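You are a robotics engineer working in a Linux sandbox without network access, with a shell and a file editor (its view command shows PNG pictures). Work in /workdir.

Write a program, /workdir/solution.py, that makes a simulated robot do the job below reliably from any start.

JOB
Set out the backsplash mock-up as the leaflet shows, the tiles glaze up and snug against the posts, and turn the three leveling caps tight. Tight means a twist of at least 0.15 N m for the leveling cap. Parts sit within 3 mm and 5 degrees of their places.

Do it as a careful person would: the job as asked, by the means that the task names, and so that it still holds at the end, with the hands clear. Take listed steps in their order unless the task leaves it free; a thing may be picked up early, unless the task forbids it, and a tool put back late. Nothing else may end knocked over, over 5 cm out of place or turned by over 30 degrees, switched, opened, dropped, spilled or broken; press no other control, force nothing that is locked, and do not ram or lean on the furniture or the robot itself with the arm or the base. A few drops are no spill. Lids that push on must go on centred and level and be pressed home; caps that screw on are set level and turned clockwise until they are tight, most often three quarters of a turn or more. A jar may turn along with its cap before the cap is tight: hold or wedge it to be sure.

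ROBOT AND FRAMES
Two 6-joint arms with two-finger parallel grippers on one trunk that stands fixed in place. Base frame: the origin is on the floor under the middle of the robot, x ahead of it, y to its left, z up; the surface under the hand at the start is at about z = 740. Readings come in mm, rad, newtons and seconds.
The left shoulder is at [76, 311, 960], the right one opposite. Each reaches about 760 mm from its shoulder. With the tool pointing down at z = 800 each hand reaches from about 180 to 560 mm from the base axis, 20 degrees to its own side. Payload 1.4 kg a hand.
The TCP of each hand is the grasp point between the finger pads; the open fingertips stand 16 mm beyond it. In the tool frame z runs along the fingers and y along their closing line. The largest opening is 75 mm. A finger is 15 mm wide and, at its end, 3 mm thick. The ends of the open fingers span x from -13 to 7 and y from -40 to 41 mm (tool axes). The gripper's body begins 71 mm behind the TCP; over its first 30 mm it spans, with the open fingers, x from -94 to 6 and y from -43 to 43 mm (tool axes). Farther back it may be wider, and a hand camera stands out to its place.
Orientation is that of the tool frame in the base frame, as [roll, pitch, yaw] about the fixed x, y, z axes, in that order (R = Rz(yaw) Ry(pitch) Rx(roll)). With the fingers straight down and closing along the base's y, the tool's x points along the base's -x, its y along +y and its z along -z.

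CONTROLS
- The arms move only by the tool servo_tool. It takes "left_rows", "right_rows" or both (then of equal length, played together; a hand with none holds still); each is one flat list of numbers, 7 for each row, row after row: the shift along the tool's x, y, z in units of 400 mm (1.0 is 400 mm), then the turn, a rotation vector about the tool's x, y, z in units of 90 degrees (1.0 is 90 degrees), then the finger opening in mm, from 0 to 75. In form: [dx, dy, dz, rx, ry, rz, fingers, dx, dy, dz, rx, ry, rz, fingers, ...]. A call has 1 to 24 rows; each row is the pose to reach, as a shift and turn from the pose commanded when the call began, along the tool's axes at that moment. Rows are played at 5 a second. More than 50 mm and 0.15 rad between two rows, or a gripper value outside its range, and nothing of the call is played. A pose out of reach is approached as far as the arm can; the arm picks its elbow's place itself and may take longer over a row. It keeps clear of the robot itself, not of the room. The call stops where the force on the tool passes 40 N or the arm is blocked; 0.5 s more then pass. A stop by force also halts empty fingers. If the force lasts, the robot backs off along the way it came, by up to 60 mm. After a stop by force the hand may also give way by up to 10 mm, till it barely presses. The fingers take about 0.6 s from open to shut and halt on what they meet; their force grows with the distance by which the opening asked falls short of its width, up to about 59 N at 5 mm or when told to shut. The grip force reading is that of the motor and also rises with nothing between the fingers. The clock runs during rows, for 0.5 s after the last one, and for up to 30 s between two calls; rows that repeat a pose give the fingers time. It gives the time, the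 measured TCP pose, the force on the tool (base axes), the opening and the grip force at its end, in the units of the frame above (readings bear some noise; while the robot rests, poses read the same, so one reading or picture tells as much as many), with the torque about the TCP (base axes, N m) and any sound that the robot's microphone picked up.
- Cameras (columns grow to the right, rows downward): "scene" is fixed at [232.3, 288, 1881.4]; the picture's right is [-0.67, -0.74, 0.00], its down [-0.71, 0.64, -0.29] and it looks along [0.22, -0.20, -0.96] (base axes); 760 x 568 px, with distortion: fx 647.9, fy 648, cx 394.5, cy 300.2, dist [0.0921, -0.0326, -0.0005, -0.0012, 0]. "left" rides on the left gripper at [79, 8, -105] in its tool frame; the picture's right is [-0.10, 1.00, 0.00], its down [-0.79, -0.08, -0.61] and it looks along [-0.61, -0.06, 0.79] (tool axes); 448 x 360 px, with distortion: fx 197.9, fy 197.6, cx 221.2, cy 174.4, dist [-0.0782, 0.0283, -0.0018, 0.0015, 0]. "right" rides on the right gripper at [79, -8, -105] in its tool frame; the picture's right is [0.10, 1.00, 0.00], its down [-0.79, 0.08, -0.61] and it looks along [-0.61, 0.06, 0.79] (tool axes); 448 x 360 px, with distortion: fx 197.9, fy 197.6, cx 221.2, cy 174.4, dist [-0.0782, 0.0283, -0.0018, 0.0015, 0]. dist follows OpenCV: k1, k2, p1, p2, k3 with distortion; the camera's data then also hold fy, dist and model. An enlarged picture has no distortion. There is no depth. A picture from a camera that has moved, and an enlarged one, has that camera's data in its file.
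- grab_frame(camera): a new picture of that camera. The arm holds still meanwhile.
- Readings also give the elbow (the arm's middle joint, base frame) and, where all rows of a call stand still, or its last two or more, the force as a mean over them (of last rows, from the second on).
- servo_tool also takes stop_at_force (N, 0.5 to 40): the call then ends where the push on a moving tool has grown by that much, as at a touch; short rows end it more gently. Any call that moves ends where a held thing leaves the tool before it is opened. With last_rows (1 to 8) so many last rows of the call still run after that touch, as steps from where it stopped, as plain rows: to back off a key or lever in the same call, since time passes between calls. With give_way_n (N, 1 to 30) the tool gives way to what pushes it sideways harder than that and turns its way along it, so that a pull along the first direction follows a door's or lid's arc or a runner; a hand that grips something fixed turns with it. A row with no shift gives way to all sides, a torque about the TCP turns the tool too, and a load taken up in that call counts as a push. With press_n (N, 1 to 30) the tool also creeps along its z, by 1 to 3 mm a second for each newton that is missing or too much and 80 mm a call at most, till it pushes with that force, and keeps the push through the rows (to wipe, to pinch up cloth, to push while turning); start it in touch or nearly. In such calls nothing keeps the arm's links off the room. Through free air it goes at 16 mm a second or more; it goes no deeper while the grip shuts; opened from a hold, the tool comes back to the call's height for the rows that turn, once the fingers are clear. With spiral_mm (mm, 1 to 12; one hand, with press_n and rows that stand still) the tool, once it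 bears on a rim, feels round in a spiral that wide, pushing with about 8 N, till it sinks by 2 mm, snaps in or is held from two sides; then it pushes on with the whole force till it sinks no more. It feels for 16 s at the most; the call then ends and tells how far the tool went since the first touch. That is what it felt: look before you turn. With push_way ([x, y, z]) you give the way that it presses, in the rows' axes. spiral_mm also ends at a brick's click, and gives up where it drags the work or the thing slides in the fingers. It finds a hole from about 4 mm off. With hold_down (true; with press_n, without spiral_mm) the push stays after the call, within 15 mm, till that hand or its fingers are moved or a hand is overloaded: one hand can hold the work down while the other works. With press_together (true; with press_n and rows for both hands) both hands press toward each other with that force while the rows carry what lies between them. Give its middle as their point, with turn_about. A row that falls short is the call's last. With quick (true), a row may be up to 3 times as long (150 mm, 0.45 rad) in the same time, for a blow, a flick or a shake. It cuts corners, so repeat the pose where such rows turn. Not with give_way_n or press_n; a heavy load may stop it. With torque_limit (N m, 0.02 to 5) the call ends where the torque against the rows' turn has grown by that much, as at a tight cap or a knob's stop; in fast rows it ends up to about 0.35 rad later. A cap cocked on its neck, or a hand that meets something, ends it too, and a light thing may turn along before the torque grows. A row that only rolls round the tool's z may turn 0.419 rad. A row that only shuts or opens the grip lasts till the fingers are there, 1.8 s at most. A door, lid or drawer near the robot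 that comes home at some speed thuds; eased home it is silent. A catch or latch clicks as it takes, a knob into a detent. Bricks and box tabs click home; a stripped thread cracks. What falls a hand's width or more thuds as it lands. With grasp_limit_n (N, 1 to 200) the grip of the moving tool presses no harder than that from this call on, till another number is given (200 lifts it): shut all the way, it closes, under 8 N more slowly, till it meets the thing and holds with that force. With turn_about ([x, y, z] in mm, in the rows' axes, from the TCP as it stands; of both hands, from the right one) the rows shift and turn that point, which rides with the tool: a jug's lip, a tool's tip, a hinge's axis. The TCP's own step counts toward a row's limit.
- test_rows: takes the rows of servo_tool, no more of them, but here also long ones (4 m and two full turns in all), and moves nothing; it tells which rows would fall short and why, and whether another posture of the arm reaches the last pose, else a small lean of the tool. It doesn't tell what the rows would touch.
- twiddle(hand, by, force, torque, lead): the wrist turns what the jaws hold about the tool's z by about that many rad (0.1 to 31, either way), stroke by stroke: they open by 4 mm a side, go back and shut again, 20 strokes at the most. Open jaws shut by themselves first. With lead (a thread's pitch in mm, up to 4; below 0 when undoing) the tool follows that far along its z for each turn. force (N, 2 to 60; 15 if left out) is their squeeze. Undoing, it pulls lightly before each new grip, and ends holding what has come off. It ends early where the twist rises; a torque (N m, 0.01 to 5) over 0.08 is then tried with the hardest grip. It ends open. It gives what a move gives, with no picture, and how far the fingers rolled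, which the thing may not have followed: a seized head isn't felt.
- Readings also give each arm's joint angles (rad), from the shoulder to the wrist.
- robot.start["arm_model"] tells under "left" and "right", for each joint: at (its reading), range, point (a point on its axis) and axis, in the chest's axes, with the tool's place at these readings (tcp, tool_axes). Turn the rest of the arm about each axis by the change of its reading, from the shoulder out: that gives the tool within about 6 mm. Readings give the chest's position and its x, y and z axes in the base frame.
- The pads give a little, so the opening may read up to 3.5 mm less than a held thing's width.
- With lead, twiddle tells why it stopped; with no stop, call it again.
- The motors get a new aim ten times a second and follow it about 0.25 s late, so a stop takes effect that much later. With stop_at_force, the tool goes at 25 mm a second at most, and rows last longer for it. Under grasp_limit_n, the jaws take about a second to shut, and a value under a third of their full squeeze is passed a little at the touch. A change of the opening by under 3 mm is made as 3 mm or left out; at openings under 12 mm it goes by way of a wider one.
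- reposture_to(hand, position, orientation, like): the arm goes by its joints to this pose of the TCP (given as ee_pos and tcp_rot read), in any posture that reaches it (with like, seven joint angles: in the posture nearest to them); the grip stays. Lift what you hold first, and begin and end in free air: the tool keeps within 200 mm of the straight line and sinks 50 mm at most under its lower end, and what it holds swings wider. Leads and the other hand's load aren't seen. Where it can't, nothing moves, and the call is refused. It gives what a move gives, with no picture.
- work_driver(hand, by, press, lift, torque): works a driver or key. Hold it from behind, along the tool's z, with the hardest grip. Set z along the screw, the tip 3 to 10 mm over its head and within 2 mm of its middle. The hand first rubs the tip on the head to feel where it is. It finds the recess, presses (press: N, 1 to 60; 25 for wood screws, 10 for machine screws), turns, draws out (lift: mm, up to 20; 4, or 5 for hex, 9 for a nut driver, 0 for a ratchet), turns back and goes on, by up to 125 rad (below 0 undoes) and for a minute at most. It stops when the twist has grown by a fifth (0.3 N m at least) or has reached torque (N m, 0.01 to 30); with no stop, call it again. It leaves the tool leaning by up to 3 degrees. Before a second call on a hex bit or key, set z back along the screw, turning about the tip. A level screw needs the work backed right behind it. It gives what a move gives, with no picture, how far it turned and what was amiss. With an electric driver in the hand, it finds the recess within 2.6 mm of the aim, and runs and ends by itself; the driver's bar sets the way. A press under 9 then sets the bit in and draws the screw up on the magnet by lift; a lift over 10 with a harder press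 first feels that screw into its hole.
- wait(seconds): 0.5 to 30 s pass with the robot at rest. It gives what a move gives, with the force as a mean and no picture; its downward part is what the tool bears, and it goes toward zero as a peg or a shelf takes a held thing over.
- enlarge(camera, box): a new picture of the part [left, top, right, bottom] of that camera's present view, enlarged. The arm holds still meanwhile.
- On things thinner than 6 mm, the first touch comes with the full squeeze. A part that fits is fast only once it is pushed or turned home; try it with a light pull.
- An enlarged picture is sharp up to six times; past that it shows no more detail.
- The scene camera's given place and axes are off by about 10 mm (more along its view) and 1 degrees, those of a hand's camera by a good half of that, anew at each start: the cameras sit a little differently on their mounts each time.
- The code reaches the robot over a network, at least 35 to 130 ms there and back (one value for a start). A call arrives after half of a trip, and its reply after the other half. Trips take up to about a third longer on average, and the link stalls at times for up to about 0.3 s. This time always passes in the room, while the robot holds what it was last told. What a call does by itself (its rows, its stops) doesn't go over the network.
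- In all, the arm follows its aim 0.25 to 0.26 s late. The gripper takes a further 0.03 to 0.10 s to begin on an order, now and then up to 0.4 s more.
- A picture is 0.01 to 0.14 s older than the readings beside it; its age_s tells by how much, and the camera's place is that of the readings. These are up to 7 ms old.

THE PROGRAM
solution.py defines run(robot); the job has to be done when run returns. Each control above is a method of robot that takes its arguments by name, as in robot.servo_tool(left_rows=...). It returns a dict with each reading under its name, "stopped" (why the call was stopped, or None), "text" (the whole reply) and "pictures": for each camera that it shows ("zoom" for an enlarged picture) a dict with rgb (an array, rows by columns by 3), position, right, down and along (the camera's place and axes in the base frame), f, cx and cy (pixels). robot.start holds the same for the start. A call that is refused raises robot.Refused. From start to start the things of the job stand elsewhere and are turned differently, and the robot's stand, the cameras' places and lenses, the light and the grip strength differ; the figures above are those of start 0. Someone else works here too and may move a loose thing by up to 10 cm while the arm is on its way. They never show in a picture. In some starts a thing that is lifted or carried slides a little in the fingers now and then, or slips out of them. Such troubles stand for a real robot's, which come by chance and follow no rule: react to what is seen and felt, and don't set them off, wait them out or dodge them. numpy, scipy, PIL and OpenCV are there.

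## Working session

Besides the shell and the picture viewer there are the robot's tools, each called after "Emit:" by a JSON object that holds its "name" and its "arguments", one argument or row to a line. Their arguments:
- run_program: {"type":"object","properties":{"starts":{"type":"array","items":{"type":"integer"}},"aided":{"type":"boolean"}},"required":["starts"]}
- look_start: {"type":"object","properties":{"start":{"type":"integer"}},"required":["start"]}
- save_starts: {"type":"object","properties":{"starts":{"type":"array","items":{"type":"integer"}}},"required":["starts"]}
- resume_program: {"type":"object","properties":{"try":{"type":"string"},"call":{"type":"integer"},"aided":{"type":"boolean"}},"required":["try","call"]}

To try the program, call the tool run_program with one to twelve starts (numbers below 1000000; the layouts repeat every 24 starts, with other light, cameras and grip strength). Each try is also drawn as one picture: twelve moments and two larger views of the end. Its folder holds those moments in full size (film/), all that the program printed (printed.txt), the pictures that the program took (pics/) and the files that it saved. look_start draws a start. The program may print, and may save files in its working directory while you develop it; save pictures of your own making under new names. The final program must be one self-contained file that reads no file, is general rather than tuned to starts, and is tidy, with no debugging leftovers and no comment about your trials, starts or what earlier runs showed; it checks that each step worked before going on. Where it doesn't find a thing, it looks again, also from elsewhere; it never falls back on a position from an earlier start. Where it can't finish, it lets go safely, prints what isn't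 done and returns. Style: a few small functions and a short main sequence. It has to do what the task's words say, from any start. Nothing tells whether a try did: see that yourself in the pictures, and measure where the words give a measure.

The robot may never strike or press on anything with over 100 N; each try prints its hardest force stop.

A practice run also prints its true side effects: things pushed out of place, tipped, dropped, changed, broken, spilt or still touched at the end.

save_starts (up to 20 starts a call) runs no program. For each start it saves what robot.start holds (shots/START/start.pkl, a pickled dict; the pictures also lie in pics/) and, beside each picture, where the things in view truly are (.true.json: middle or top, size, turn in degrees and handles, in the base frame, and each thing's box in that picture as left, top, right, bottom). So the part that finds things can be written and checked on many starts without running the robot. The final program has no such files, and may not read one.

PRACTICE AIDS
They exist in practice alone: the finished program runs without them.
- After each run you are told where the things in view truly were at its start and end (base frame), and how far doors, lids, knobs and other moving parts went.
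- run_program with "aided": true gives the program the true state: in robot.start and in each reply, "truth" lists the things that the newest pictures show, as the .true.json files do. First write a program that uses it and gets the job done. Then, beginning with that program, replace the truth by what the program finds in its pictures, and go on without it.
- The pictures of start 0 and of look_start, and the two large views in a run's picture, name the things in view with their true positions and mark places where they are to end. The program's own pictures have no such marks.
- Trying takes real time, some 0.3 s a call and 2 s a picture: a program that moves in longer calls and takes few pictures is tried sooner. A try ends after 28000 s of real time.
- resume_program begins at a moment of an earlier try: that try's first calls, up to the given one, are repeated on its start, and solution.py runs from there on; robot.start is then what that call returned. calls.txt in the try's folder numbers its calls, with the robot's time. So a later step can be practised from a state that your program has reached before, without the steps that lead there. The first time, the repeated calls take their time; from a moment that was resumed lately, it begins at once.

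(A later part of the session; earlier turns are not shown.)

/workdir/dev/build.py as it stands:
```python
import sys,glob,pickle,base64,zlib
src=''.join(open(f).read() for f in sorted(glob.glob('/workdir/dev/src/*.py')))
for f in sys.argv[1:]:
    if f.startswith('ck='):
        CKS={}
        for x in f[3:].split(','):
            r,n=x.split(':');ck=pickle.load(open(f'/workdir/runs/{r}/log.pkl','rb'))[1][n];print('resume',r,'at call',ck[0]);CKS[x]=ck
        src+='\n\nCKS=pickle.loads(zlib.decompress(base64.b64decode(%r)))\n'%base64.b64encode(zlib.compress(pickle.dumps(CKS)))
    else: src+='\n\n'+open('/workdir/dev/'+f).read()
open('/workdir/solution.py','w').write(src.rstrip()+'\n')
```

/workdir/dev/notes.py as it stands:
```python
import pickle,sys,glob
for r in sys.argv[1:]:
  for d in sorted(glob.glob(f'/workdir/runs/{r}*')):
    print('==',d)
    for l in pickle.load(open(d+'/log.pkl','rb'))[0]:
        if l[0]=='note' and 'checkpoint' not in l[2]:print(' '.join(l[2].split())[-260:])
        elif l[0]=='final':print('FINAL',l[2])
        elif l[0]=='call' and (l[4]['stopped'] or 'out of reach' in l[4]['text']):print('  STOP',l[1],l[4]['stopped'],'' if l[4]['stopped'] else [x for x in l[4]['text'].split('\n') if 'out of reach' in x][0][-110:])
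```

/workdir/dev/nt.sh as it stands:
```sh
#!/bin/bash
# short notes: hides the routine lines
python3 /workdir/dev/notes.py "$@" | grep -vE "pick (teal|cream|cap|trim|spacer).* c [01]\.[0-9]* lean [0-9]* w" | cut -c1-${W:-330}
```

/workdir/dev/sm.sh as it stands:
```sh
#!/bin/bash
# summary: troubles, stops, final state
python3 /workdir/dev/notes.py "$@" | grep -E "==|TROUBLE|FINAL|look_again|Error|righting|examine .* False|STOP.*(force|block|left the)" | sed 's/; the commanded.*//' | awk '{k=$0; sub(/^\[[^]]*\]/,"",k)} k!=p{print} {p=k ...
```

Emit:
{"name": "run_program", "arguments": {
  "starts": [132,159,143,110,112,113,115,117,118,121,122,124]
}}

```text
start 132: the program ran to its end; ended at 2271 s after 1100 calls; force stops 0; side effects: none; picture: runs/062_start132/film.png
truly, at the start (base frame, mm): tile mock-up board middle [474.0, 14.0, 769.0], turned -87.0 degrees; cream half tile middle [586.0, -438.0, 745.0], turned 69.0 degrees; teal subway tile middle [345.0, 411.0, 745.0], turned 41.0 degrees; teal subway tile middle [599.0, 470.0, 745.0], turned 124.0 degrees; cream half tile middle [512.0, -343.0, 745.0], turned -36.0 degrees; teal subway tile middle [625.0, 281.0, 745.0], turned -17.0 degrees; cream subway tile middle [525.0, 283.0, 745.0], turned -92.0 degrees; teal subway tile middle [268.0, 534.0, 745.0], turned -168.0 degrees; joint spacer middle [678.0, -329.0, 752.0], turned -107.0 degrees; joint spacer middle [497.0, -428.0, 752.0], turned -114.0 degrees; edge trim middle [612.0, -12.0, 745.0], turned -82.0 degrees; leveling cap middle [294.0, -173.0, 757.0], turned 1.0 degrees; leveling cap middle [391.0, -247.0, 757.0], turned 149.0 degrees; leveling cap middle [410.0, -483.0, 757.0], turned -117.0 degrees
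truly, at the end (base frame, mm): tile mock-up board middle [467.0, 0.0, 769.0], turned -87.0 degrees; cream half tile middle [500.0, -129.0, 769.0], turned -87.0 degrees; teal subway tile middle [493.0, 54.0, 769.0], turned -85.0 degrees; teal subway tile middle [446.0, -106.0, 769.0], turned 93.0 degrees; cream half tile middle [487.0, 131.0, 769.0], turned -86.0 degrees; teal subway tile middle [498.0, -51.0, 769.0], turned -88.0 degrees; cream subway tile middle [440.0, -2.0, 769.0], turned 93.0 degrees; teal subway tile middle [435.0, 103.0, 769.0], turned 93.0 degrees; joint spacer middle [433.0, 50.0, 778.0], turned -86.0 degrees; joint spacer middle [440.0, -54.0, 778.0], turned -87.0 degrees; edge trim middle [408.0, -3.0, 769.0], turned -87.0 degrees; leveling cap middle [462.0, 104.0, 791.0], turned 11.0 degrees; leveling cap middle [472.0, -104.0, 791.0], turned 173.0 degrees; leveling cap middle [467.0, 0.0, 791.0], turned 56.0 degrees
calls 1099 t 2271.3

start 159: the program ran to its end; ended at 2285 s after 1199 calls; force stops 0; side effects: none; picture: runs/062_start159/film.png
truly, at the start (base frame, mm): tile mock-up board middle [481.0, -113.0, 769.0], turned -90.0 degrees; cream half tile middle [627.0, -487.0, 745.0], turned -56.0 degrees; teal subway tile middle [335.0, 170.0, 745.0], turned -118.0 degrees; teal subway tile middle [590.0, 339.0, 745.0], turned 102.0 degrees; cream half tile middle [518.0, -481.0, 745.0], turned -126.0 degrees; teal subway tile middle [613.0, 193.0, 745.0], turned 38.0 degrees; cream subway tile middle [488.0, 183.0, 745.0], turned -67.0 degrees; teal subway tile middle [433.0, 322.0, 745.0], turned -54.0 degrees; joint spacer middle [255.0, -414.0, 752.0], turned 78.0 degrees; joint spacer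 middle [609.0, -126.0, 752.0], turned -99.0 degrees; edge trim middle [674.0, -69.0, 745.0], turned -100.0 degrees; leveling cap middle [380.0, -385.0, 757.0], turned -44.0 degrees; leveling cap middle [357.0, -514.0, 757.0], turned 34.0 degrees; leveling cap middle [431.0, -590.0, 757.0], turned -114.0 degrees
truly, at the end (base frame, mm): tile mock-up board middle [474.0, -102.0, 769.0], turned -88.0 degrees; cream half tile middle [505.0, -231.0, 769.0], turned 92.0 degrees; teal subway tile middle [499.0, -50.0, 769.0], turned -88.0 degrees; teal subway tile middle [450.0, -207.0, 769.0], turned -88.0 degrees; cream half tile middle [496.0, 28.0, 769.0], turned -88.0 degrees; teal subway tile middle [443.0, 1.0, 769.0], turned -88.0 degrees; cream subway tile middle [447.0, -104.0, 769.0], turned -88.0 degrees; teal subway tile middle [503.0, -154.0, 769.0], turned -88.0 degrees; joint spacer middle [441.0, -52.0, 778.0], turned -91.0 degrees; joint spacer middle [446.0, -156.0, 778.0], turned -88.0 degrees; edge trim middle [414.0, -105.0, 769.0], turned -88.0 degrees; leveling cap middle [470.0, 2.0, 791.0], turned 73.0 degrees; leveling cap middle [477.0, -206.0, 791.0], turned -138.0 degrees; leveling cap middle [474.0, -102.0, 791.0], turned -59.0 degrees
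calls 1198 t 2284.6

start 143: the program ran to its end; ended at 2120 s after 1004 calls; force stops 0; side effects: none; picture: runs/062_start143/film.png
truly, at the start (base frame, mm): tile mock-up board middle [496.0, -65.0, 769.0], turned -86.0 degrees; cream half tile middle [703.0, -449.0, 745.0], turned 131.0 degrees; teal subway tile middle [337.0, 131.0, 745.0], turned -64.0 degrees; teal subway tile middle [568.0, 325.0, 745.0], turned 66.0 degrees; cream half tile middle [521.0, -451.0, 745.0], turned -68.0 degrees; teal subway tile middle [741.0, 202.0, 745.0], turned -161.0 degrees; cream subway tile middle [564.0, 191.0, 745.0], turned -90.0 degrees; teal subway tile middle [296.0, 314.0, 745.0], turned 84.0 degrees; joint spacer middle [413.0, -520.0, 752.0], turned -174.0 degrees; joint spacer middle [625.0, -287.0, 749.0], turned -127.0 degrees; edge trim middle [625.0, -12.0, 745.0], turned 94.0 degrees; leveling cap middle [354.0, -242.0, 757.0], turned -147.0 degrees; leveling cap middle [275.0, -301.0, 757.0], turned 69.0 degrees; leveling cap middle [416.0, -347.0, 757.0], turned 98.0 degrees
truly, at the end (base frame, mm): tile mock-up board middle [496.0, -66.0, 769.0], turned -86.0 degrees; cream half tile middle [532.0, -194.0, 769.0], turned -86.0 degrees; teal subway tile middle [527.0, -116.0, 769.0], turned -86.0 degrees; teal subway tile middle [519.0, -12.0, 769.0], turned -86.0 degrees; cream half tile middle [513.0, 66.0, 769.0], turned 94.0 degrees; teal subway tile middle [477.0, -172.0, 769.0], turned 94.0 degrees; cream subway tile middle [469.0, -69.0, 769.0], turned -86.0 degrees; teal subway tile middle [461.0, 37.0, 769.0], turned -86.0 degrees; joint spacer middle [469.0, -121.0, 778.0], turned -86.0 degrees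; joint spacer middle [461.0, -17.0, 778.0], turned 95.0 degrees; edge trim middle [436.0, -70.0, 769.0], turned 94.0 degrees; leveling cap middle [488.0, 38.0, 791.0], turned -23.0 degrees; leveling cap middle [503.0, -169.0, 791.0], turned -158.0 degrees; leveling cap middle [496.0, -66.0, 791.0], turned -113.0 degrees
calls 1003 t 2120.0

start 110: the program ran to its end; ended at 1993 s after 991 calls; force stops 0; side effects: none; picture: runs/062_start110/film.png
truly, at the start (base frame, mm): tile mock-up board middle [505.0, -83.0, 769.0], turned -83.0 degrees; cream half tile middle [680.0, -501.0, 745.0], turned -96.0 degrees; teal subway tile middle [288.0, 185.0, 745.0], turned -80.0 degrees; teal subway tile middle [688.0, 365.0, 745.0], turned -35.0 degrees; cream half tile middle [474.0, -464.0, 745.0], turned -4.0 degrees; teal subway tile middle [734.0, 201.0, 745.0], turned -22.0 degrees; cream subway tile middle [463.0, 188.0, 745.0], turned -113.0 degrees; teal subway tile middle [547.0, 354.0, 745.0], turned -63.0 degrees; joint spacer middle [654.0, -47.0, 752.0], turned 134.0 degrees; joint spacer middle [530.0, -567.0, 752.0], turned -25.0 degrees; edge trim middle [363.0, -186.0, 745.0], turned -91.0 degrees; leveling cap middle [297.0, -179.0, 757.0], turned 178.0 degrees; leveling cap middle [450.0, -398.0, 757.0], turned 172.0 degrees; leveling cap middle [391.0, -511.0, 757.0], turned -170.0 degrees
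truly, at the end (base frame, mm): tile mock-up board middle [505.0, -83.0, 769.0], turned -83.0 degrees; cream half tile middle [547.0, -209.0, 769.0], turned -83.0 degrees; teal subway tile middle [539.0, -132.0, 769.0], turned -84.0 degrees; teal subway tile middle [465.0, 17.0, 769.0], turned -83.0 degrees; cream half tile middle [516.0, 49.0, 769.0], turned 97.0 degrees; teal subway tile middle [490.0, -190.0, 769.0], turned -84.0 degrees; cream subway tile middle [478.0, -87.0, 769.0], turned 97.0 degrees; teal subway tile middle [526.0, -28.0, 769.0], turned -82.0 degrees; joint spacer middle [467.0, -36.0, 778.0], turned 98.0 degrees; joint spacer middle [480.0, -139.0, 778.0], turned 97.0 degrees; edge trim middle [445.0, -90.0, 769.0], turned -83.0 degrees; leveling cap middle [492.0, 20.0, 791.0], turned -115.0 degrees; leveling cap middle [505.0, -83.0, 791.0], turned -36.0 degrees; leveling cap middle [517.0, -187.0, 791.0], turned 14.0 degrees
calls 990 t 1992.7

start 112: the program ran to its end; ended at 2257 s after 1109 calls; force stops 0; side effects: none; picture: runs/062_start112/film.png
truly, at the start (base frame, mm): tile mock-up board middle [495.0, 32.0, 769.0], turned -89.0 degrees; cream half tile middle [665.0, -378.0, 745.0], turned -25.0 degrees; teal subway tile middle [363.0, 225.0, 745.0], turned -85.0 degrees; teal subway tile middle [553.0, 445.0, 745.0], turned -30.0 degrees; cream half tile middle [561.0, -455.0, 745.0], turned -28.0 degrees; teal subway tile middle [760.0, 302.0, 745.0], turned 11.0 degrees; cream subway tile middle [547.0, 325.0, 745.0], turned -76.0 degrees; teal subway tile middle [263.0, 280.0, 745.0], turned 118.0 degrees; joint spacer middle [727.0, -214.0, 752.0], turned 142.0 degrees; joint spacer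 middle [703.0, -272.0, 752.0], turned -140.0 degrees; edge trim middle [622.0, 74.0, 745.0], turned -94.0 degrees; leveling cap middle [320.0, -127.0, 757.0], turned 96.0 degrees; leveling cap middle [561.0, -323.0, 757.0], turned -160.0 degrees; leveling cap middle [427.0, -375.0, 757.0], turned -12.0 degrees
truly, at the end (base frame, mm): tile mock-up board middle [494.0, 33.0, 769.0], turned -89.0 degrees; cream half tile middle [523.0, -97.0, 769.0], turned 91.0 degrees; teal subway tile middle [465.0, 137.0, 769.0], turned 91.0 degrees; teal subway tile middle [521.0, 85.0, 769.0], turned -88.0 degrees; cream half tile middle [519.0, 163.0, 769.0], turned 91.0 degrees; teal subway tile middle [469.0, -71.0, 769.0], turned -89.0 degrees; cream subway tile middle [467.0, 32.0, 769.0], turned 91.0 degrees; teal subway tile middle [522.0, -19.0, 769.0], turned 91.0 degrees; joint spacer middle [463.0, 84.0, 778.0], turned 92.0 degrees; joint spacer middle [465.0, -20.0, 778.0], turned -89.0 degrees; edge trim middle [434.0, 31.0, 769.0], turned -89.0 degrees; leveling cap middle [494.0, 33.0, 791.0], turned -144.0 degrees; leveling cap middle [492.0, 137.0, 791.0], turned -23.0 degrees; leveling cap middle [496.0, -71.0, 791.0], turned 148.0 degrees
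calls 1108 t 2257.3

start 113: the program ran to its end; ended at 1956 s after 946 calls; force stops 0; side effects: none; picture: runs/062_start113/film.png
truly, at the start (base frame, mm): tile mock-up board middle [454.0, -109.0, 769.0], turned -89.0 degrees; cream half tile middle [577.0, -556.0, 745.0], turned 28.0 degrees; teal subway tile middle [241.0, 54.0, 745.0], turned -141.0 degrees; teal subway tile middle [595.0, 333.0, 745.0], turned -153.0 degrees; cream half tile middle [406.0, -571.0, 745.0], turned -114.0 degrees; teal subway tile middle [651.0, 86.0, 745.0], turned 145.0 degrees; cream subway tile middle [463.0, 160.0, 745.0], turned -54.0 degrees; teal subway tile middle [318.0, 262.0, 745.0], turned -139.0 degrees; joint spacer middle [326.0, -267.0, 752.0], turned -101.0 degrees; joint spacer middle [338.0, -189.0, 752.0], turned 53.0 degrees; edge trim middle [653.0, -196.0, 745.0], turned -86.0 degrees; leveling cap middle [263.0, -252.0, 757.0], turned 129.0 degrees; leveling cap middle [426.0, -389.0, 757.0], turned 70.0 degrees; leveling cap middle [475.0, -531.0, 757.0], turned -13.0 degrees
truly, at the end (base frame, mm): tile mock-up board middle [454.0, -109.0, 769.0], turned -89.0 degrees; cream half tile middle [482.0, -240.0, 769.0], turned 91.0 degrees; teal subway tile middle [425.0, -6.0, 769.0], turned -90.0 degrees; teal subway tile middle [480.0, -57.0, 769.0], turned 91.0 degrees; cream half tile middle [479.0, 21.0, 769.0], turned 91.0 degrees; teal subway tile middle [428.0, -214.0, 769.0], turned 91.0 degrees; cream subway tile middle [426.0, -110.0, 769.0], turned -89.0 degrees; teal subway tile middle [481.0, -161.0, 769.0], turned -89.0 degrees; joint spacer middle [424.0, -58.0, 778.0], turned -89.0 degrees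; joint spacer middle [425.0, -162.0, 778.0], turned 91.0 degrees; edge trim middle [394.0, -110.0, 769.0], turned 91.0 degrees; leveling cap middle [454.0, -109.0, 791.0], turned 139.0 degrees; leveling cap middle [455.0, -213.0, 791.0], turned 94.0 degrees; leveling cap middle [452.0, -5.0, 791.0], turned 145.0 degrees
calls 945 t 1956.3

start 115: the program ran to its end; ended at 1894 s after 933 calls; force stops 0; side effects: none; picture: runs/062_start115/film.png
truly, at the start (base frame, mm): tile mock-up board middle [468.0, -20.0, 769.0], turned -90.0 degrees; cream half tile middle [588.0, -394.0, 745.0], turned -120.0 degrees; teal subway tile middle [401.0, 252.0, 745.0], turned -90.0 degrees; teal subway tile middle [444.0, 396.0, 745.0], turned 108.0 degrees; cream half tile middle [486.0, -420.0, 745.0], turned -40.0 degrees; teal subway tile middle [611.0, 242.0, 745.0], turned -126.0 degrees; cream subway tile middle [498.0, 269.0, 745.0], turned -93.0 degrees; teal subway tile middle [275.0, 235.0, 745.0], turned -80.0 degrees; joint spacer middle [357.0, -158.0, 752.0], turned 121.0 degrees; joint spacer middle [648.0, -100.0, 752.0], turned -173.0 degrees; edge trim middle [584.0, -80.0, 745.0], turned -94.0 degrees; leveling cap middle [324.0, -215.0, 757.0], turned 122.0 degrees; leveling cap middle [361.0, -312.0, 757.0], turned -96.0 degrees; leveling cap middle [377.0, -448.0, 757.0], turned -116.0 degrees
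truly, at the end (base frame, mm): tile mock-up board middle [467.0, -20.0, 769.0], turned -90.0 degrees; cream half tile middle [495.0, -150.0, 769.0], turned -90.0 degrees; teal subway tile middle [440.0, 85.0, 769.0], turned 90.0 degrees; teal subway tile middle [495.0, 32.0, 769.0], turned 91.0 degrees; cream half tile middle [495.0, 109.0, 769.0], turned 90.0 degrees; teal subway tile middle [440.0, -124.0, 769.0], turned 90.0 degrees; cream subway tile middle [440.0, -20.0, 769.0], turned 90.0 degrees; teal subway tile middle [495.0, -73.0, 769.0], turned -91.0 degrees; joint spacer middle [438.0, -72.0, 778.0], turned 90.0 degrees; joint spacer middle [437.0, 33.0, 778.0], turned -90.0 degrees; edge trim middle [407.0, -21.0, 769.0], turned -90.0 degrees; leveling cap middle [467.0, 84.0, 791.0], turned 129.0 degrees; leveling cap middle [467.0, -124.0, 791.0], turned 146.0 degrees; leveling cap middle [467.0, -20.0, 791.0], turned 61.0 degrees
calls 932 t 1894.0

start 117: the program ran to its end; ended at 2284 s after 1131 calls; force stops 0; side effects: none; picture: runs/062_start117/film.png
truly, at the start (base frame, mm): tile mock-up board middle [509.0, 8.0, 769.0], turned -87.0 degrees; cream half tile middle [541.0, -327.0, 745.0], turned 22.0 degrees; teal subway tile middle [278.0, 231.0, 745.0], turned 125.0 degrees; teal subway tile middle [517.0, 457.0, 745.0], turned 76.0 degrees; cream half tile middle [511.0, -443.0, 745.0], turned 109.0 degrees; teal subway tile middle [657.0, 375.0, 745.0], turned 65.0 degrees; cream subway tile middle [447.0, 272.0, 745.0], turned -107.0 degrees; teal subway tile middle [348.0, 381.0, 745.0], turned -179.0 degrees; joint spacer middle [628.0, -321.0, 752.0], turned -145.0 degrees; joint spacer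 middle [304.0, -119.0, 752.0], turned 55.0 degrees; edge trim middle [673.0, 37.0, 745.0], turned 88.0 degrees; leveling cap middle [367.0, -146.0, 757.0], turned 116.0 degrees; leveling cap middle [350.0, -293.0, 757.0], turned -159.0 degrees; leveling cap middle [302.0, -458.0, 757.0], turned -82.0 degrees
truly, at the end (base frame, mm): tile mock-up board middle [508.0, 8.0, 769.0], turned -87.0 degrees; cream half tile middle [529.0, 139.0, 769.0], turned -87.0 degrees; teal subway tile middle [538.0, -42.0, 769.0], turned 93.0 degrees; teal subway tile middle [533.0, 62.0, 769.0], turned -87.0 degrees; cream half tile middle [542.0, -120.0, 769.0], turned -87.0 degrees; teal subway tile middle [486.0, -97.0, 769.0], turned -87.0 degrees; cream subway tile middle [481.0, 6.0, 769.0], turned 93.0 degrees; teal subway tile middle [476.0, 110.0, 769.0], turned 93.0 degrees; joint spacer middle [475.0, 58.0, 778.0], turned -84.0 degrees; joint spacer middle [481.0, -46.0, 778.0], turned -87.0 degrees; edge trim middle [448.0, 5.0, 769.0], turned 93.0 degrees; leveling cap middle [508.0, 8.0, 791.0], turned 99.0 degrees; leveling cap middle [503.0, 112.0, 791.0], turned -150.0 degrees; leveling cap middle [513.0, -96.0, 791.0], turned 103.0 degrees
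calls 1130 t 2284.1

start 118: the program ran to its end; ended at 2098 s after 1044 calls; force stops 0; side effects: none; picture: runs/062_start118/film.png
truly, at the start (base frame, mm): tile mock-up board middle [491.0, -71.0, 769.0], turned -92.0 degrees; cream half tile middle [482.0, -518.0, 745.0], turned -11.0 degrees; teal subway tile middle [411.0, 187.0, 745.0], turned -103.0 degrees; teal subway tile middle [531.0, 388.0, 745.0], turned 83.0 degrees; cream half tile middle [441.0, -309.0, 745.0], turned 126.0 degrees; teal subway tile middle [669.0, 294.0, 745.0], turned 51.0 degrees; cream subway tile middle [647.0, 150.0, 745.0], turned -70.0 degrees; teal subway tile middle [391.0, 347.0, 745.0], turned -43.0 degrees; joint spacer middle [350.0, -30.0, 752.0], turned -135.0 degrees; joint spacer middle [721.0, -200.0, 752.0], turned -92.0 degrees; edge trim middle [675.0, -106.0, 745.0], turned -91.0 degrees; leveling cap middle [361.0, -270.0, 757.0], turned -83.0 degrees; leveling cap middle [239.0, -289.0, 757.0], turned 149.0 degrees; leveling cap middle [482.0, -428.0, 757.0], turned 168.0 degrees
truly, at the end (base frame, mm): tile mock-up board middle [490.0, -72.0, 769.0], turned -92.0 degrees; cream half tile middle [522.0, 57.0, 769.0], turned 88.0 degrees; teal subway tile middle [519.0, -21.0, 769.0], turned -92.0 degrees; teal subway tile middle [467.0, 33.0, 769.0], turned -92.0 degrees; cream half tile middle [512.0, -203.0, 769.0], turned 88.0 degrees; teal subway tile middle [459.0, -175.0, 769.0], turned -92.0 degrees; cream subway tile middle [463.0, -72.0, 769.0], turned -92.0 degrees; teal subway tile middle [515.0, -125.0, 769.0], turned -92.0 degrees; joint spacer middle [457.0, -123.0, 778.0], turned 88.0 degrees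; joint spacer middle [461.0, -19.0, 778.0], turned -93.0 degrees; edge trim middle [430.0, -70.0, 769.0], turned -92.0 degrees; leveling cap middle [494.0, 32.0, 791.0], turned -43.0 degrees; leveling cap middle [486.0, -176.0, 791.0], turned 167.0 degrees; leveling cap middle [490.0, -72.0, 791.0], turned -23.0 degrees
calls 1043 t 2097.7

start 121: the program ran to its end; ended at 2010 s after 963 calls; force stops 0; side effects: none; picture: runs/062_start121/film.png
truly, at the start (base frame, mm): tile mock-up board middle [466.0, -37.0, 769.0], turned -90.0 degrees; cream half tile middle [480.0, -395.0, 745.0], turned 163.0 degrees; teal subway tile middle [424.0, 251.0, 745.0], turned -87.0 degrees; teal subway tile middle [662.0, 444.0, 745.0], turned 8.0 degrees; cream half tile middle [572.0, -392.0, 745.0], turned -43.0 degrees; teal subway tile middle [653.0, 205.0, 745.0], turned 101.0 degrees; cream subway tile middle [551.0, 254.0, 745.0], turned -107.0 degrees; teal subway tile middle [343.0, 394.0, 745.0], turned -95.0 degrees; joint spacer middle [689.0, -437.0, 752.0], turned 56.0 degrees; joint spacer middle [613.0, -72.0, 752.0], turned -68.0 degrees; edge trim middle [322.0, 56.0, 745.0], turned -78.0 degrees; leveling cap middle [267.0, -281.0, 757.0], turned 11.0 degrees; leveling cap middle [395.0, -372.0, 757.0], turned -43.0 degrees; leveling cap middle [349.0, -484.0, 757.0], turned -122.0 degrees
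truly, at the end (base frame, mm): tile mock-up board middle [465.0, -37.0, 769.0], turned -90.0 degrees; cream half tile middle [492.0, -167.0, 769.0], turned 90.0 degrees; teal subway tile middle [492.0, 15.0, 769.0], turned -89.0 degrees; teal subway tile middle [437.0, 67.0, 769.0], turned -90.0 degrees; cream half tile middle [491.0, 92.0, 769.0], turned 90.0 degrees; teal subway tile middle [438.0, -142.0, 769.0], turned 90.0 degrees; cream subway tile middle [438.0, -39.0, 769.0], turned 90.0 degrees; teal subway tile middle [493.0, -89.0, 769.0], turned 90.0 degrees; joint spacer middle [436.0, 13.0, 778.0], turned 90.0 degrees; joint spacer middle [436.0, -91.0, 778.0], turned -90.0 degrees; edge trim middle [405.0, -38.0, 769.0], turned -90.0 degrees; leveling cap middle [465.0, -141.0, 791.0], turned 93.0 degrees; leveling cap middle [465.0, -37.0, 791.0], turned 115.0 degrees; leveling cap middle [465.0, 67.0, 791.0], turned 65.0 degrees
calls 962 t 2009.5

start 122: the program ran to its end; ended at 2248 s after 1130 calls; force stops 0; side effects: none; picture: runs/062_start122/film.png
truly, at the start (base frame, mm): tile mock-up board middle [468.0, -120.0, 769.0], turned -90.0 degrees; cream half tile middle [557.0, -482.0, 745.0], turned -92.0 degrees; teal subway tile middle [311.0, 109.0, 745.0], turned 104.0 degrees; teal subway tile middle [474.0, 283.0, 745.0], turned 130.0 degrees; cream half tile middle [457.0, -454.0, 745.0], turned -92.0 degrees; teal subway tile middle [604.0, 217.0, 745.0], turned 57.0 degrees; cream subway tile middle [460.0, 145.0, 745.0], turned -119.0 degrees; teal subway tile middle [280.0, 292.0, 745.0], turned 140.0 degrees; joint spacer middle [266.0, -288.0, 752.0], turned 54.0 degrees; joint spacer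 middle [732.0, -482.0, 752.0], turned -59.0 degrees; edge trim middle [636.0, -259.0, 745.0], turned -96.0 degrees; leveling cap middle [250.0, -224.0, 757.0], turned 5.0 degrees; leveling cap middle [283.0, -368.0, 757.0], turned 31.0 degrees; leveling cap middle [359.0, -487.0, 757.0], turned -165.0 degrees
truly, at the end (base frame, mm): tile mock-up board middle [466.0, -121.0, 769.0], turned -90.0 degrees; cream half tile middle [492.0, -252.0, 769.0], turned 89.0 degrees; teal subway tile middle [493.0, -70.0, 769.0], turned 90.0 degrees; teal subway tile middle [493.0, -174.0, 769.0], turned 90.0 degrees; cream half tile middle [494.0, 8.0, 769.0], turned 89.0 degrees; teal subway tile middle [438.0, -225.0, 769.0], turned -91.0 degrees; cream subway tile middle [439.0, -122.0, 769.0], turned 90.0 degrees; teal subway tile middle [440.0, -18.0, 769.0], turned 90.0 degrees; joint spacer middle [436.0, -173.0, 778.0], turned 90.0 degrees; joint spacer middle [435.0, -70.0, 778.0], turned -90.0 degrees; edge trim middle [406.0, -121.0, 769.0], turned 90.0 degrees; leveling cap middle [465.0, -225.0, 791.0], turned -152.0 degrees; leveling cap middle [466.0, -121.0, 791.0], turned 65.0 degrees; leveling cap middle [467.0, -17.0, 791.0], turned -6.0 degrees
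calls 1129 t 2248.1

start 124: the program ran to its end; ended at 2018 s after 955 calls; force stops 0; side effects: none; picture: runs/062_start124/film.png
truly, at the start (base frame, mm): tile mock-up board middle [489.0, -131.0, 769.0], turned -94.0 degrees; cream half tile middle [625.0, -418.0, 745.0], turned 7.0 degrees; teal subway tile middle [318.0, 44.0, 745.0], turned -92.0 degrees; teal subway tile middle [532.0, 404.0, 745.0], turned -107.0 degrees; cream half tile middle [513.0, -560.0, 745.0], turned -31.0 degrees; teal subway tile middle [647.0, 248.0, 745.0], turned 6.0 degrees; cream subway tile middle [440.0, 139.0, 745.0], turned 83.0 degrees; teal subway tile middle [308.0, 255.0, 745.0], turned -90.0 degrees; joint spacer middle [665.0, -502.0, 752.0], turned -22.0 degrees; joint spacer middle [439.0, -376.0, 749.0], turned -169.0 degrees; edge trim middle [688.0, -291.0, 745.0], turned -86.0 degrees; leveling cap middle [263.0, -218.0, 757.0], turned 99.0 degrees; leveling cap middle [440.0, -468.0, 757.0], turned 47.0 degrees; leveling cap middle [388.0, -564.0, 757.0], turned -13.0 degrees
truly, at the end (base frame, mm): tile mock-up board middle [488.0, -131.0, 769.0], turned -95.0 degrees; cream half tile middle [504.0, -263.0, 769.0], turned 85.0 degrees; teal subway tile middle [519.0, -82.0, 769.0], turned -95.0 degrees; teal subway tile middle [453.0, -233.0, 769.0], turned 85.0 degrees; cream half tile middle [526.0, -4.0, 769.0], turned 86.0 degrees; teal subway tile middle [470.0, -25.0, 769.0], turned -94.0 degrees; cream subway tile middle [461.0, -129.0, 769.0], turned 85.0 degrees; teal subway tile middle [511.0, -185.0, 769.0], turned -95.0 degrees; joint spacer middle [454.0, -181.0, 778.0], turned 85.0 degrees; joint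 spacer middle [461.0, -77.0, 778.0], turned -95.0 degrees; edge trim middle [429.0, -127.0, 769.0], turned -95.0 degrees; leveling cap middle [480.0, -235.0, 791.0], turned 175.0 degrees; leveling cap middle [497.0, -27.0, 791.0], turned 52.0 degrees; leveling cap middle [488.0, -131.0, 791.0], turned 102.0 degrees
calls 954 t 2017.4
```

```bash
cd /workdir/dev; cat chk.py; python3 chk.py <<'E'
132 467 0 -87;h 500 -129;t 493 54;t 446 -106;h 487 131;t 498 -51;c 440 -2;t 435 103;s 433 50;s 440 -54;r 408 -3
159 474 -102 -88;h 505 -231;t 499 -50;t 450 -207;h 496 28;t 443 1;c 447 -104;t 503 -154;s 441 -52;s 446 -156;r 414 -105
143 496 -66 -86;h 532 -194;t 527 -116;t 519 -12;h 513 66;t 477 -172;c 469 -69;t 461 37;s 469 -121;s 461 -17;r 436 -70
110 505 -83 -83;h 547 -209;t 539 -132;t 465 17;h 516 49;t 490 -190;c 478 -87;t 526 -28;s 467 -36;s 480 -139;r 445 -90
112 494 33 -89;h 523 -97;t 465 137;t 521 85;h 519 163;t 469 -71;c 467 32;t 522 -19;s 463 84;s 465 -20;r 434 31
113 454 -109 -89;h 482 -240;t 425 -6;t 480 -57;h 479 21;t 428 -214;c 426 -110;t 481 -161;s 424 -58;s 425 -162;r 394 -110
115 467 -20 -90;h 495 -150;t 440 85;t 495 32;h 495 109;t 440 -124;c 440 -20;t 495 -73;s 438 -72;s 437 33;r 407 -21
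117 508 8 -87;h 529 139;t 538 -42;t 533 62;h 542 -120;t 486 -97;c 481 6;t 476 110;s 475 58;s 481 -46;r 448 5
118 490 -72 -92;h 522 57;t 519 -21;t 467 33;h 512 -203;t 459 -175;c 463 -72;t 515 -125;s 457 -123;s 461 -19;r 430 -70
121 465 -37 -90;h 492 -167;t 492 15;t 437 67;h 491 92;t 438 -142;c 438 -39;t 493 -89;s 436 13;s 436 -91;r 405 -38
122 466 -121 -90;h 492 -252;t 493 -70;t 493 -174;h 494 8;t 438 -225;c 439 -122;t 440 -18;s 436 -173;s 435 -70;r 406 -121
124 488 -131 -95;h 504 -263;t 519 -82;t 453 -233;h 526 -4;t 470 -25;c 461 -129;t 511 -185;s 454 -181;s 461 -77;r 429 -127
E
W=150 ./sm.sh 062; for r in ../runs/062_*; do ./nt.sh $(basename $r) | grep tighten | cut -c1-150; done
```

```text
import sys,re,numpy as np
# input lines: label bx by byaw ; kind x y yaw ...
S={'h':[(130,27),(-130,27)],'t':[(52,27),(-52,27),(104,-27),(-104,-27)],'c':[(0,-27)],'s':[(52,-30),(-52,-30)],'r':[(0,-60)],'k':[(0,0),(104,0),(-104,0)]}
for line in sys.stdin:
    p=[x.split() for x in line.split(';')];bx,by,a=map(float,p[0][1:]);c,s=np.cos(np.radians(a)),np.sin(np.radians(a));out=[]
    for k,x,y,*w in p[1:]:
        d=np.array([c*(float(x)-bx)+s*(float(y)-by),-s*(float(x)-bx)+c*(float(y)-by)]);e=min((d-q for q in S[k]),key=np.linalg.norm)
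        out.append('%s %.1f,%.1f'%(k,*e)+('!' if np.linalg.norm(e)>2.4 else ''))
    print(p[0][0],' | '.join(out))
132 h 0.6,-0.8 | t -0.6,1.8 | t 0.8,0.5 | h 0.2,-0.2 | t 0.6,1.3 | c 0.6,-0.1 | t -0.5,0.4 | s 0.3,-1.3 | s 0.5,0.2 | r -0.1,0.9
159 h 0.0,-0.5 | t 0.9,-0.2 | t 0.1,-0.6 | h 0.8,-0.5 | t -0.0,-0.4 | c 1.1,-0.1 | t 1.0,0.2 | s 0.9,-1.2 | s 1.0,0.1 | r 0.9,-0.1
143 h 0.2,-0.0 | t 0.0,0.4 | t -0.3,-0.3 | h -0.5,-0.8 | t 0.4,0.7 | c 1.1,-0.1 | t -1.2,-0.7 | s 1.0,-0.8 | s 0.7,-1.5 | r -0.2,-0.1
110 h 0.2,-0.7 | t 0.8,0.8 | t -0.1,-0.5 | h 0.3,0.0 | t 0.4,-0.9 | c 0.7,-0.3 | t -0.0,0.5 | s 0.7,-2.0 | s 0.5,-1.6 | r -0.4,-0.4
112 h 0.5,-0.3 | t -0.5,-0.2 | t 0.5,0.9 | h 0.5,0.3 | t -0.5,0.2 | c 0.5,-0.0 | t 0.5,0.1 | s 0.5,-0.1 | s 0.5,0.1 | r 1.0,-0.0
113 h 1.5,-1.3 | t 0.5,-0.2 | t 0.5,-0.1 | h 0.5,0.3 | t 0.5,-0.8 | c 0.5,-1.0 | t 0.5,-0.9 | s 0.5,0.9 | s 0.5,0.1 | r -0.0,-0.0
115 h 0.0,1.0 | t -1.0,0.0 | t 0.0,1.0 | h 1.0,1.0 | t 0.0,-0.0 | c -0.0,0.0 | t 1.0,1.0 | s 0.0,1.0 | s -1.0,0.0 | r 1.0,0.0
117 h 0.3,0.8 | t -0.5,0.3 | t -0.6,0.8 | h -0.4,0.3 | t -0.3,-0.5 | c 0.6,-0.1 | t 0.5,0.4 | s 0.3,-0.3 | s 0.5,0.2 | r -0.1,-0.1
118 h -0.0,0.5 | t 0.0,0.2 | t -0.1,0.3 | h 0.2,-0.4 | t 0.0,-0.4 | c 0.9,0.0 | t 0.1,-0.2 | s 0.1,-1.2 | s 0.0,-0.8 | r 0.1,-0.0
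121 h 0.0,-0.0 | t 0.0,0.0 | t 0.0,-1.0 | h 1.0,-1.0 | t 1.0,-0.0 | c 2.0,0.0 | t 0.0,1.0 | s 2.0,1.0 | s 2.0,1.0 | r 1.0,0.0
122 h 1.0,-1.0 | t 1.0,0.0 | t 1.0,-0.0 | h 1.0,1.0 | t 0.0,-1.0 | c 1.0,0.0 | t 1.0,1.0 | s 0.0,-0.0 | s 1.0,-1.0 | r -0.0,0.0
124 h 0.1,0.4 | t 0.5,-0.4 | t 0.7,1.0 | h 0.2,-0.2 | t -0.0,-0.2 | c 0.4,-0.1 | t -0.2,0.6 | s 0.8,0.5 | s 0.6,-1.6 | r 1.2,0.9
== /workdir/runs/062_start110
== /workdir/runs/062_start112
  STOP 972 stopped in row 24 (left hand): the held thing left the tool
  STOP 977 stopped in row 21 (left hand): the held thing left the tool
== /workdir/runs/062_start113
[597 t1091] TROUBLE the cap is not where it was
== /workdir/runs/062_start115
  STOP 676 stopped in row 21 (right hand): the held thing left the tool
== /workdir/runs/062_start117
[701 t1290] examine trim False [529.4 412.7] vs exp [0. 0. 0.]
[725 t1331] look_again [('trim', array([591., 397.]))]
== /workdir/runs/062_start118
  STOP 782 stopped in row 22 (right hand): the held thing left the tool
  STOP 1027 stopped in row 20 (right hand): the held thing left the tool
== /workdir/runs/062_start121
[192 t371] TROUBLE the right hand does not come to rest where it should
== /workdir/runs/062_start122
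[583 t1003] TROUBLE the spacer at (-52, -30) on the board does not go in
[719 t1246] TROUBLE the cap is not where it was
  STOP 816 stopped in row 7 (right hand): the held thing left the tool
  STOP 821 stopped in row 11 (right hand): the held thing left the tool
  STOP 1062 stopped in row 21 (right hand): the held thing left the tool
  STOP 1104 stopped in row 24 (right hand): the held thing left the tool
== /workdir/runs/062_start124
[92 t178] TROUBLE the teal tile is not where it was
[404 t791] plan_righting spacer 3.90 tilt 106 to 30
  STOP 920 stopped in row 24 (right hand): the held thing left the tool
  STOP 929 stopped in row 22 (right hand): the held thing left the tool
== /workdir/runs/062_start132
  STOP 1077 stopped in row 8 (right hand): the held thing left the tool
  STOP 1083 stopped in row 18 (right hand): the held thing left the tool
== /workdir/runs/062_start143
[444 t869] plan_righting spacer 12.17 tilt 106 to 106
[500 t964] plan_righting spacer 4.89 tilt 106 to 50
  STOP 987 stopped in row 24 (right hand): the held thing left the tool
== /workdir/runs/062_start159
  STOP 1175 stopped in row 24 (right hand): the held thing left the tool
[751 t1405] tighten 11.5 9.7 8.3 8.0 7.2 5.2 4.0 3.0 2.2 0.7 0.0 0.0 T
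[865 t1686] tighten 11.6 10.5 9.1 7.8 6.7 5.8 5.2 3.7 2.3 0.8 0.3 0.0 T
[985 t1981] tighten 12.0 10.7 9.1 8.4 7.2 5.8 4.4 3.4 1.8 1.1 0.2 0.2 T
[865 t1661] tighten 12.0 10.3 9.4 8.4 7.6 5.7 5.2 4.1 2.8 2.0 0.7 0.3 0.0 T
[986 t1955] tighten 12.0 9.5 8.0 7.1 5.8 4.2 3.3 1.9 0.4 0.0 0.0 0.0 T
[1103 t2246] tighten 12.0 10.1 8.8 7.9 6.5 5.4 4.0 2.5 1.2 0.2 0.0 0.0 T
[708 t1361] tighten 12.0 10.7 9.6 8.5 6.8 6.1 4.5 3.1 1.7 0.3 0.0 0.0 T
[820 t1654] tighten 11.8 11.4 10.2 9.1 7.8 6.9 5.9 5.1 3.8 2.5 1.5 0.5 0.8 T
[938 t1942] tighten 12.0 11.1 9.3 7.9 6.9 5.6 4.2 2.9 1.4 0.0 0.0 0.0 T
[685 t1285] tighten 12.0 10.8 10.0 8.1 6.8 6.6 5.3 2.7 2.0 0.8 1.8 0.5 T
[812 t1594] tighten 11.6 10.8 9.0 8.0 7.2 5.5 4.6 3.6 1.6 0.4 1.1 0.8 f 1.0 T
[925 t1880] tighten 12.0 10.9 9.1 8.4 7.1 5.6 4.5 3.3 2.1 0.9 0.0 0.2 T
[888 t1688] tighten 11.6 10.4 9.1 7.8 7.1 6.3 5.3 4.6 3.7 3.2 2.4 0.6 0.4 0.0 0.0 T
[1003 t1978] tighten 12.0 10.7 9.1 7.4 7.0 5.7 2.7 3.9 1.5 0.0 0.0 0.1 T
[1125 t2273] tighten 12.0 10.8 9.0 7.2 6.4 4.8 4.1 3.0 1.1 0.0 0.8 0.0 T
[791 t1487] tighten 11.8 9.9 8.6 7.5 6.4 4.0 4.1 1.5 1.2 0.0 0.0 0.0 T
[923 t1802] tighten 11.6 11.7 10.5 9.7 8.6 7.7 6.8 6.2 5.2 4.1 3.6 2.4 2.6 1.4 0.5 0.2 0.1 T
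[1036 t2083] tighten 12.0 9.8 9.7 7.8 6.7 5.5 4.3 2.6 0.9 0.0 0.0 0.0 T
[716 t1400] tighten 11.4 10.0 9.0 7.3 6.4 5.1 4.1 2.3 1.6 0.3 0.0 T
[827 t1674] tighten 12.0 10.4 9.5 8.1 6.9 5.4 4.0 3.0 1.4 0.4 0.1 0.2 T
[955 t1995] tighten 12.0 11.9 10.0 8.5 7.3 6.3 4.7 3.7 3.7 2.9 2.7 2.2 2.5 1.6 T
[830 t1529] tighten 11.7 10.4 8.3 8.1 6.6 5.6 4.3 3.1 1.8 0.5 0.2 0.0 T
[949 t1833] tighten 12.0 10.4 8.5 6.9 6.0 4.6 3.2 1.9 1.0 0.0 0.0 0.0 T
[1122 t2234] tighten 12.0 11.0 10.5 9.2 7.4 7.6 4.2 3.0 2.0 1.0 0.2 0.2 f 1.1 f 0.6 f 0.3 f 0.4 f 0.5 f 1.2 T
[700 t1402] tighten 12.0 10.4 9.0 8.4 6.3 5.2 3.8 2.5 0.7 0.0 0.0 0.0 T
[818 t1694] tighten 11.6 11.1 10.5 9.3 8.4 7.4 6.7 5.6 4.8 4.2 2.7 2.0 1.0 1.0 0.4 T
[947 t2003] tighten 12.0 11.4 10.5 9.1 7.0 6.0 5.0 4.3 2.6 1.2 0.6 0.4 f 0.8 f 0.9 T
[857 t1689] tighten 11.8 11.5 10.3 9.4 8.2 7.0 5.8 5.2 3.6 3.5 1.8 1.1 1.0 T
[978 t1986] tighten 11.6 9.6 8.6 7.9 7.1 5.3 4.2 3.3 2.4 0.8 0.9 0.8 T
[1092 t2257] tighten 12.0 11.0 10.1 8.4 8.3 6.3 4.5 3.2 2.2 1.9 0.7 0.6 T
[769 t1547] tighten 11.7 10.3 9.6 8.5 7.4 6.7 5.1 4.1 3.0 1.6 1.3 0.0 0.0 T
[885 t1840] tighten 11.6 9.6 9.0 7.9 6.7 5.8 4.6 3.5 2.3 1.2 0.4 0.0 0.0 T
[996 t2106] tighten 12.0 11.4 10.2 9.0 7.4 6.0 5.1 3.1 2.1 0.8 0.7 0.7 T
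[955 t1716] tighten 11.5 10.4 8.6 8.2 6.4 5.3 4.3 2.6 1.5 0.4 0.0 T
[1076 t1989] tighten 11.7 10.5 9.8 8.8 7.7 6.8 5.7 5.2 4.3 3.6 2.4 1.4 0.5 1.2 0.5 T
[1191 t2271] tighten 12.0 11.9 10.2 8.8 8.2 6.4 5.4 3.8 2.7 1.7 1.6 0.9 T
```

```bash
cd /workdir/dev; python3 build.py; cp ../solution.py clean_v62.py; grep -c "" ../solution.py; grep -n "pickle\|note(\|truth\|open(" ../solution.py
```

```text
2055
```

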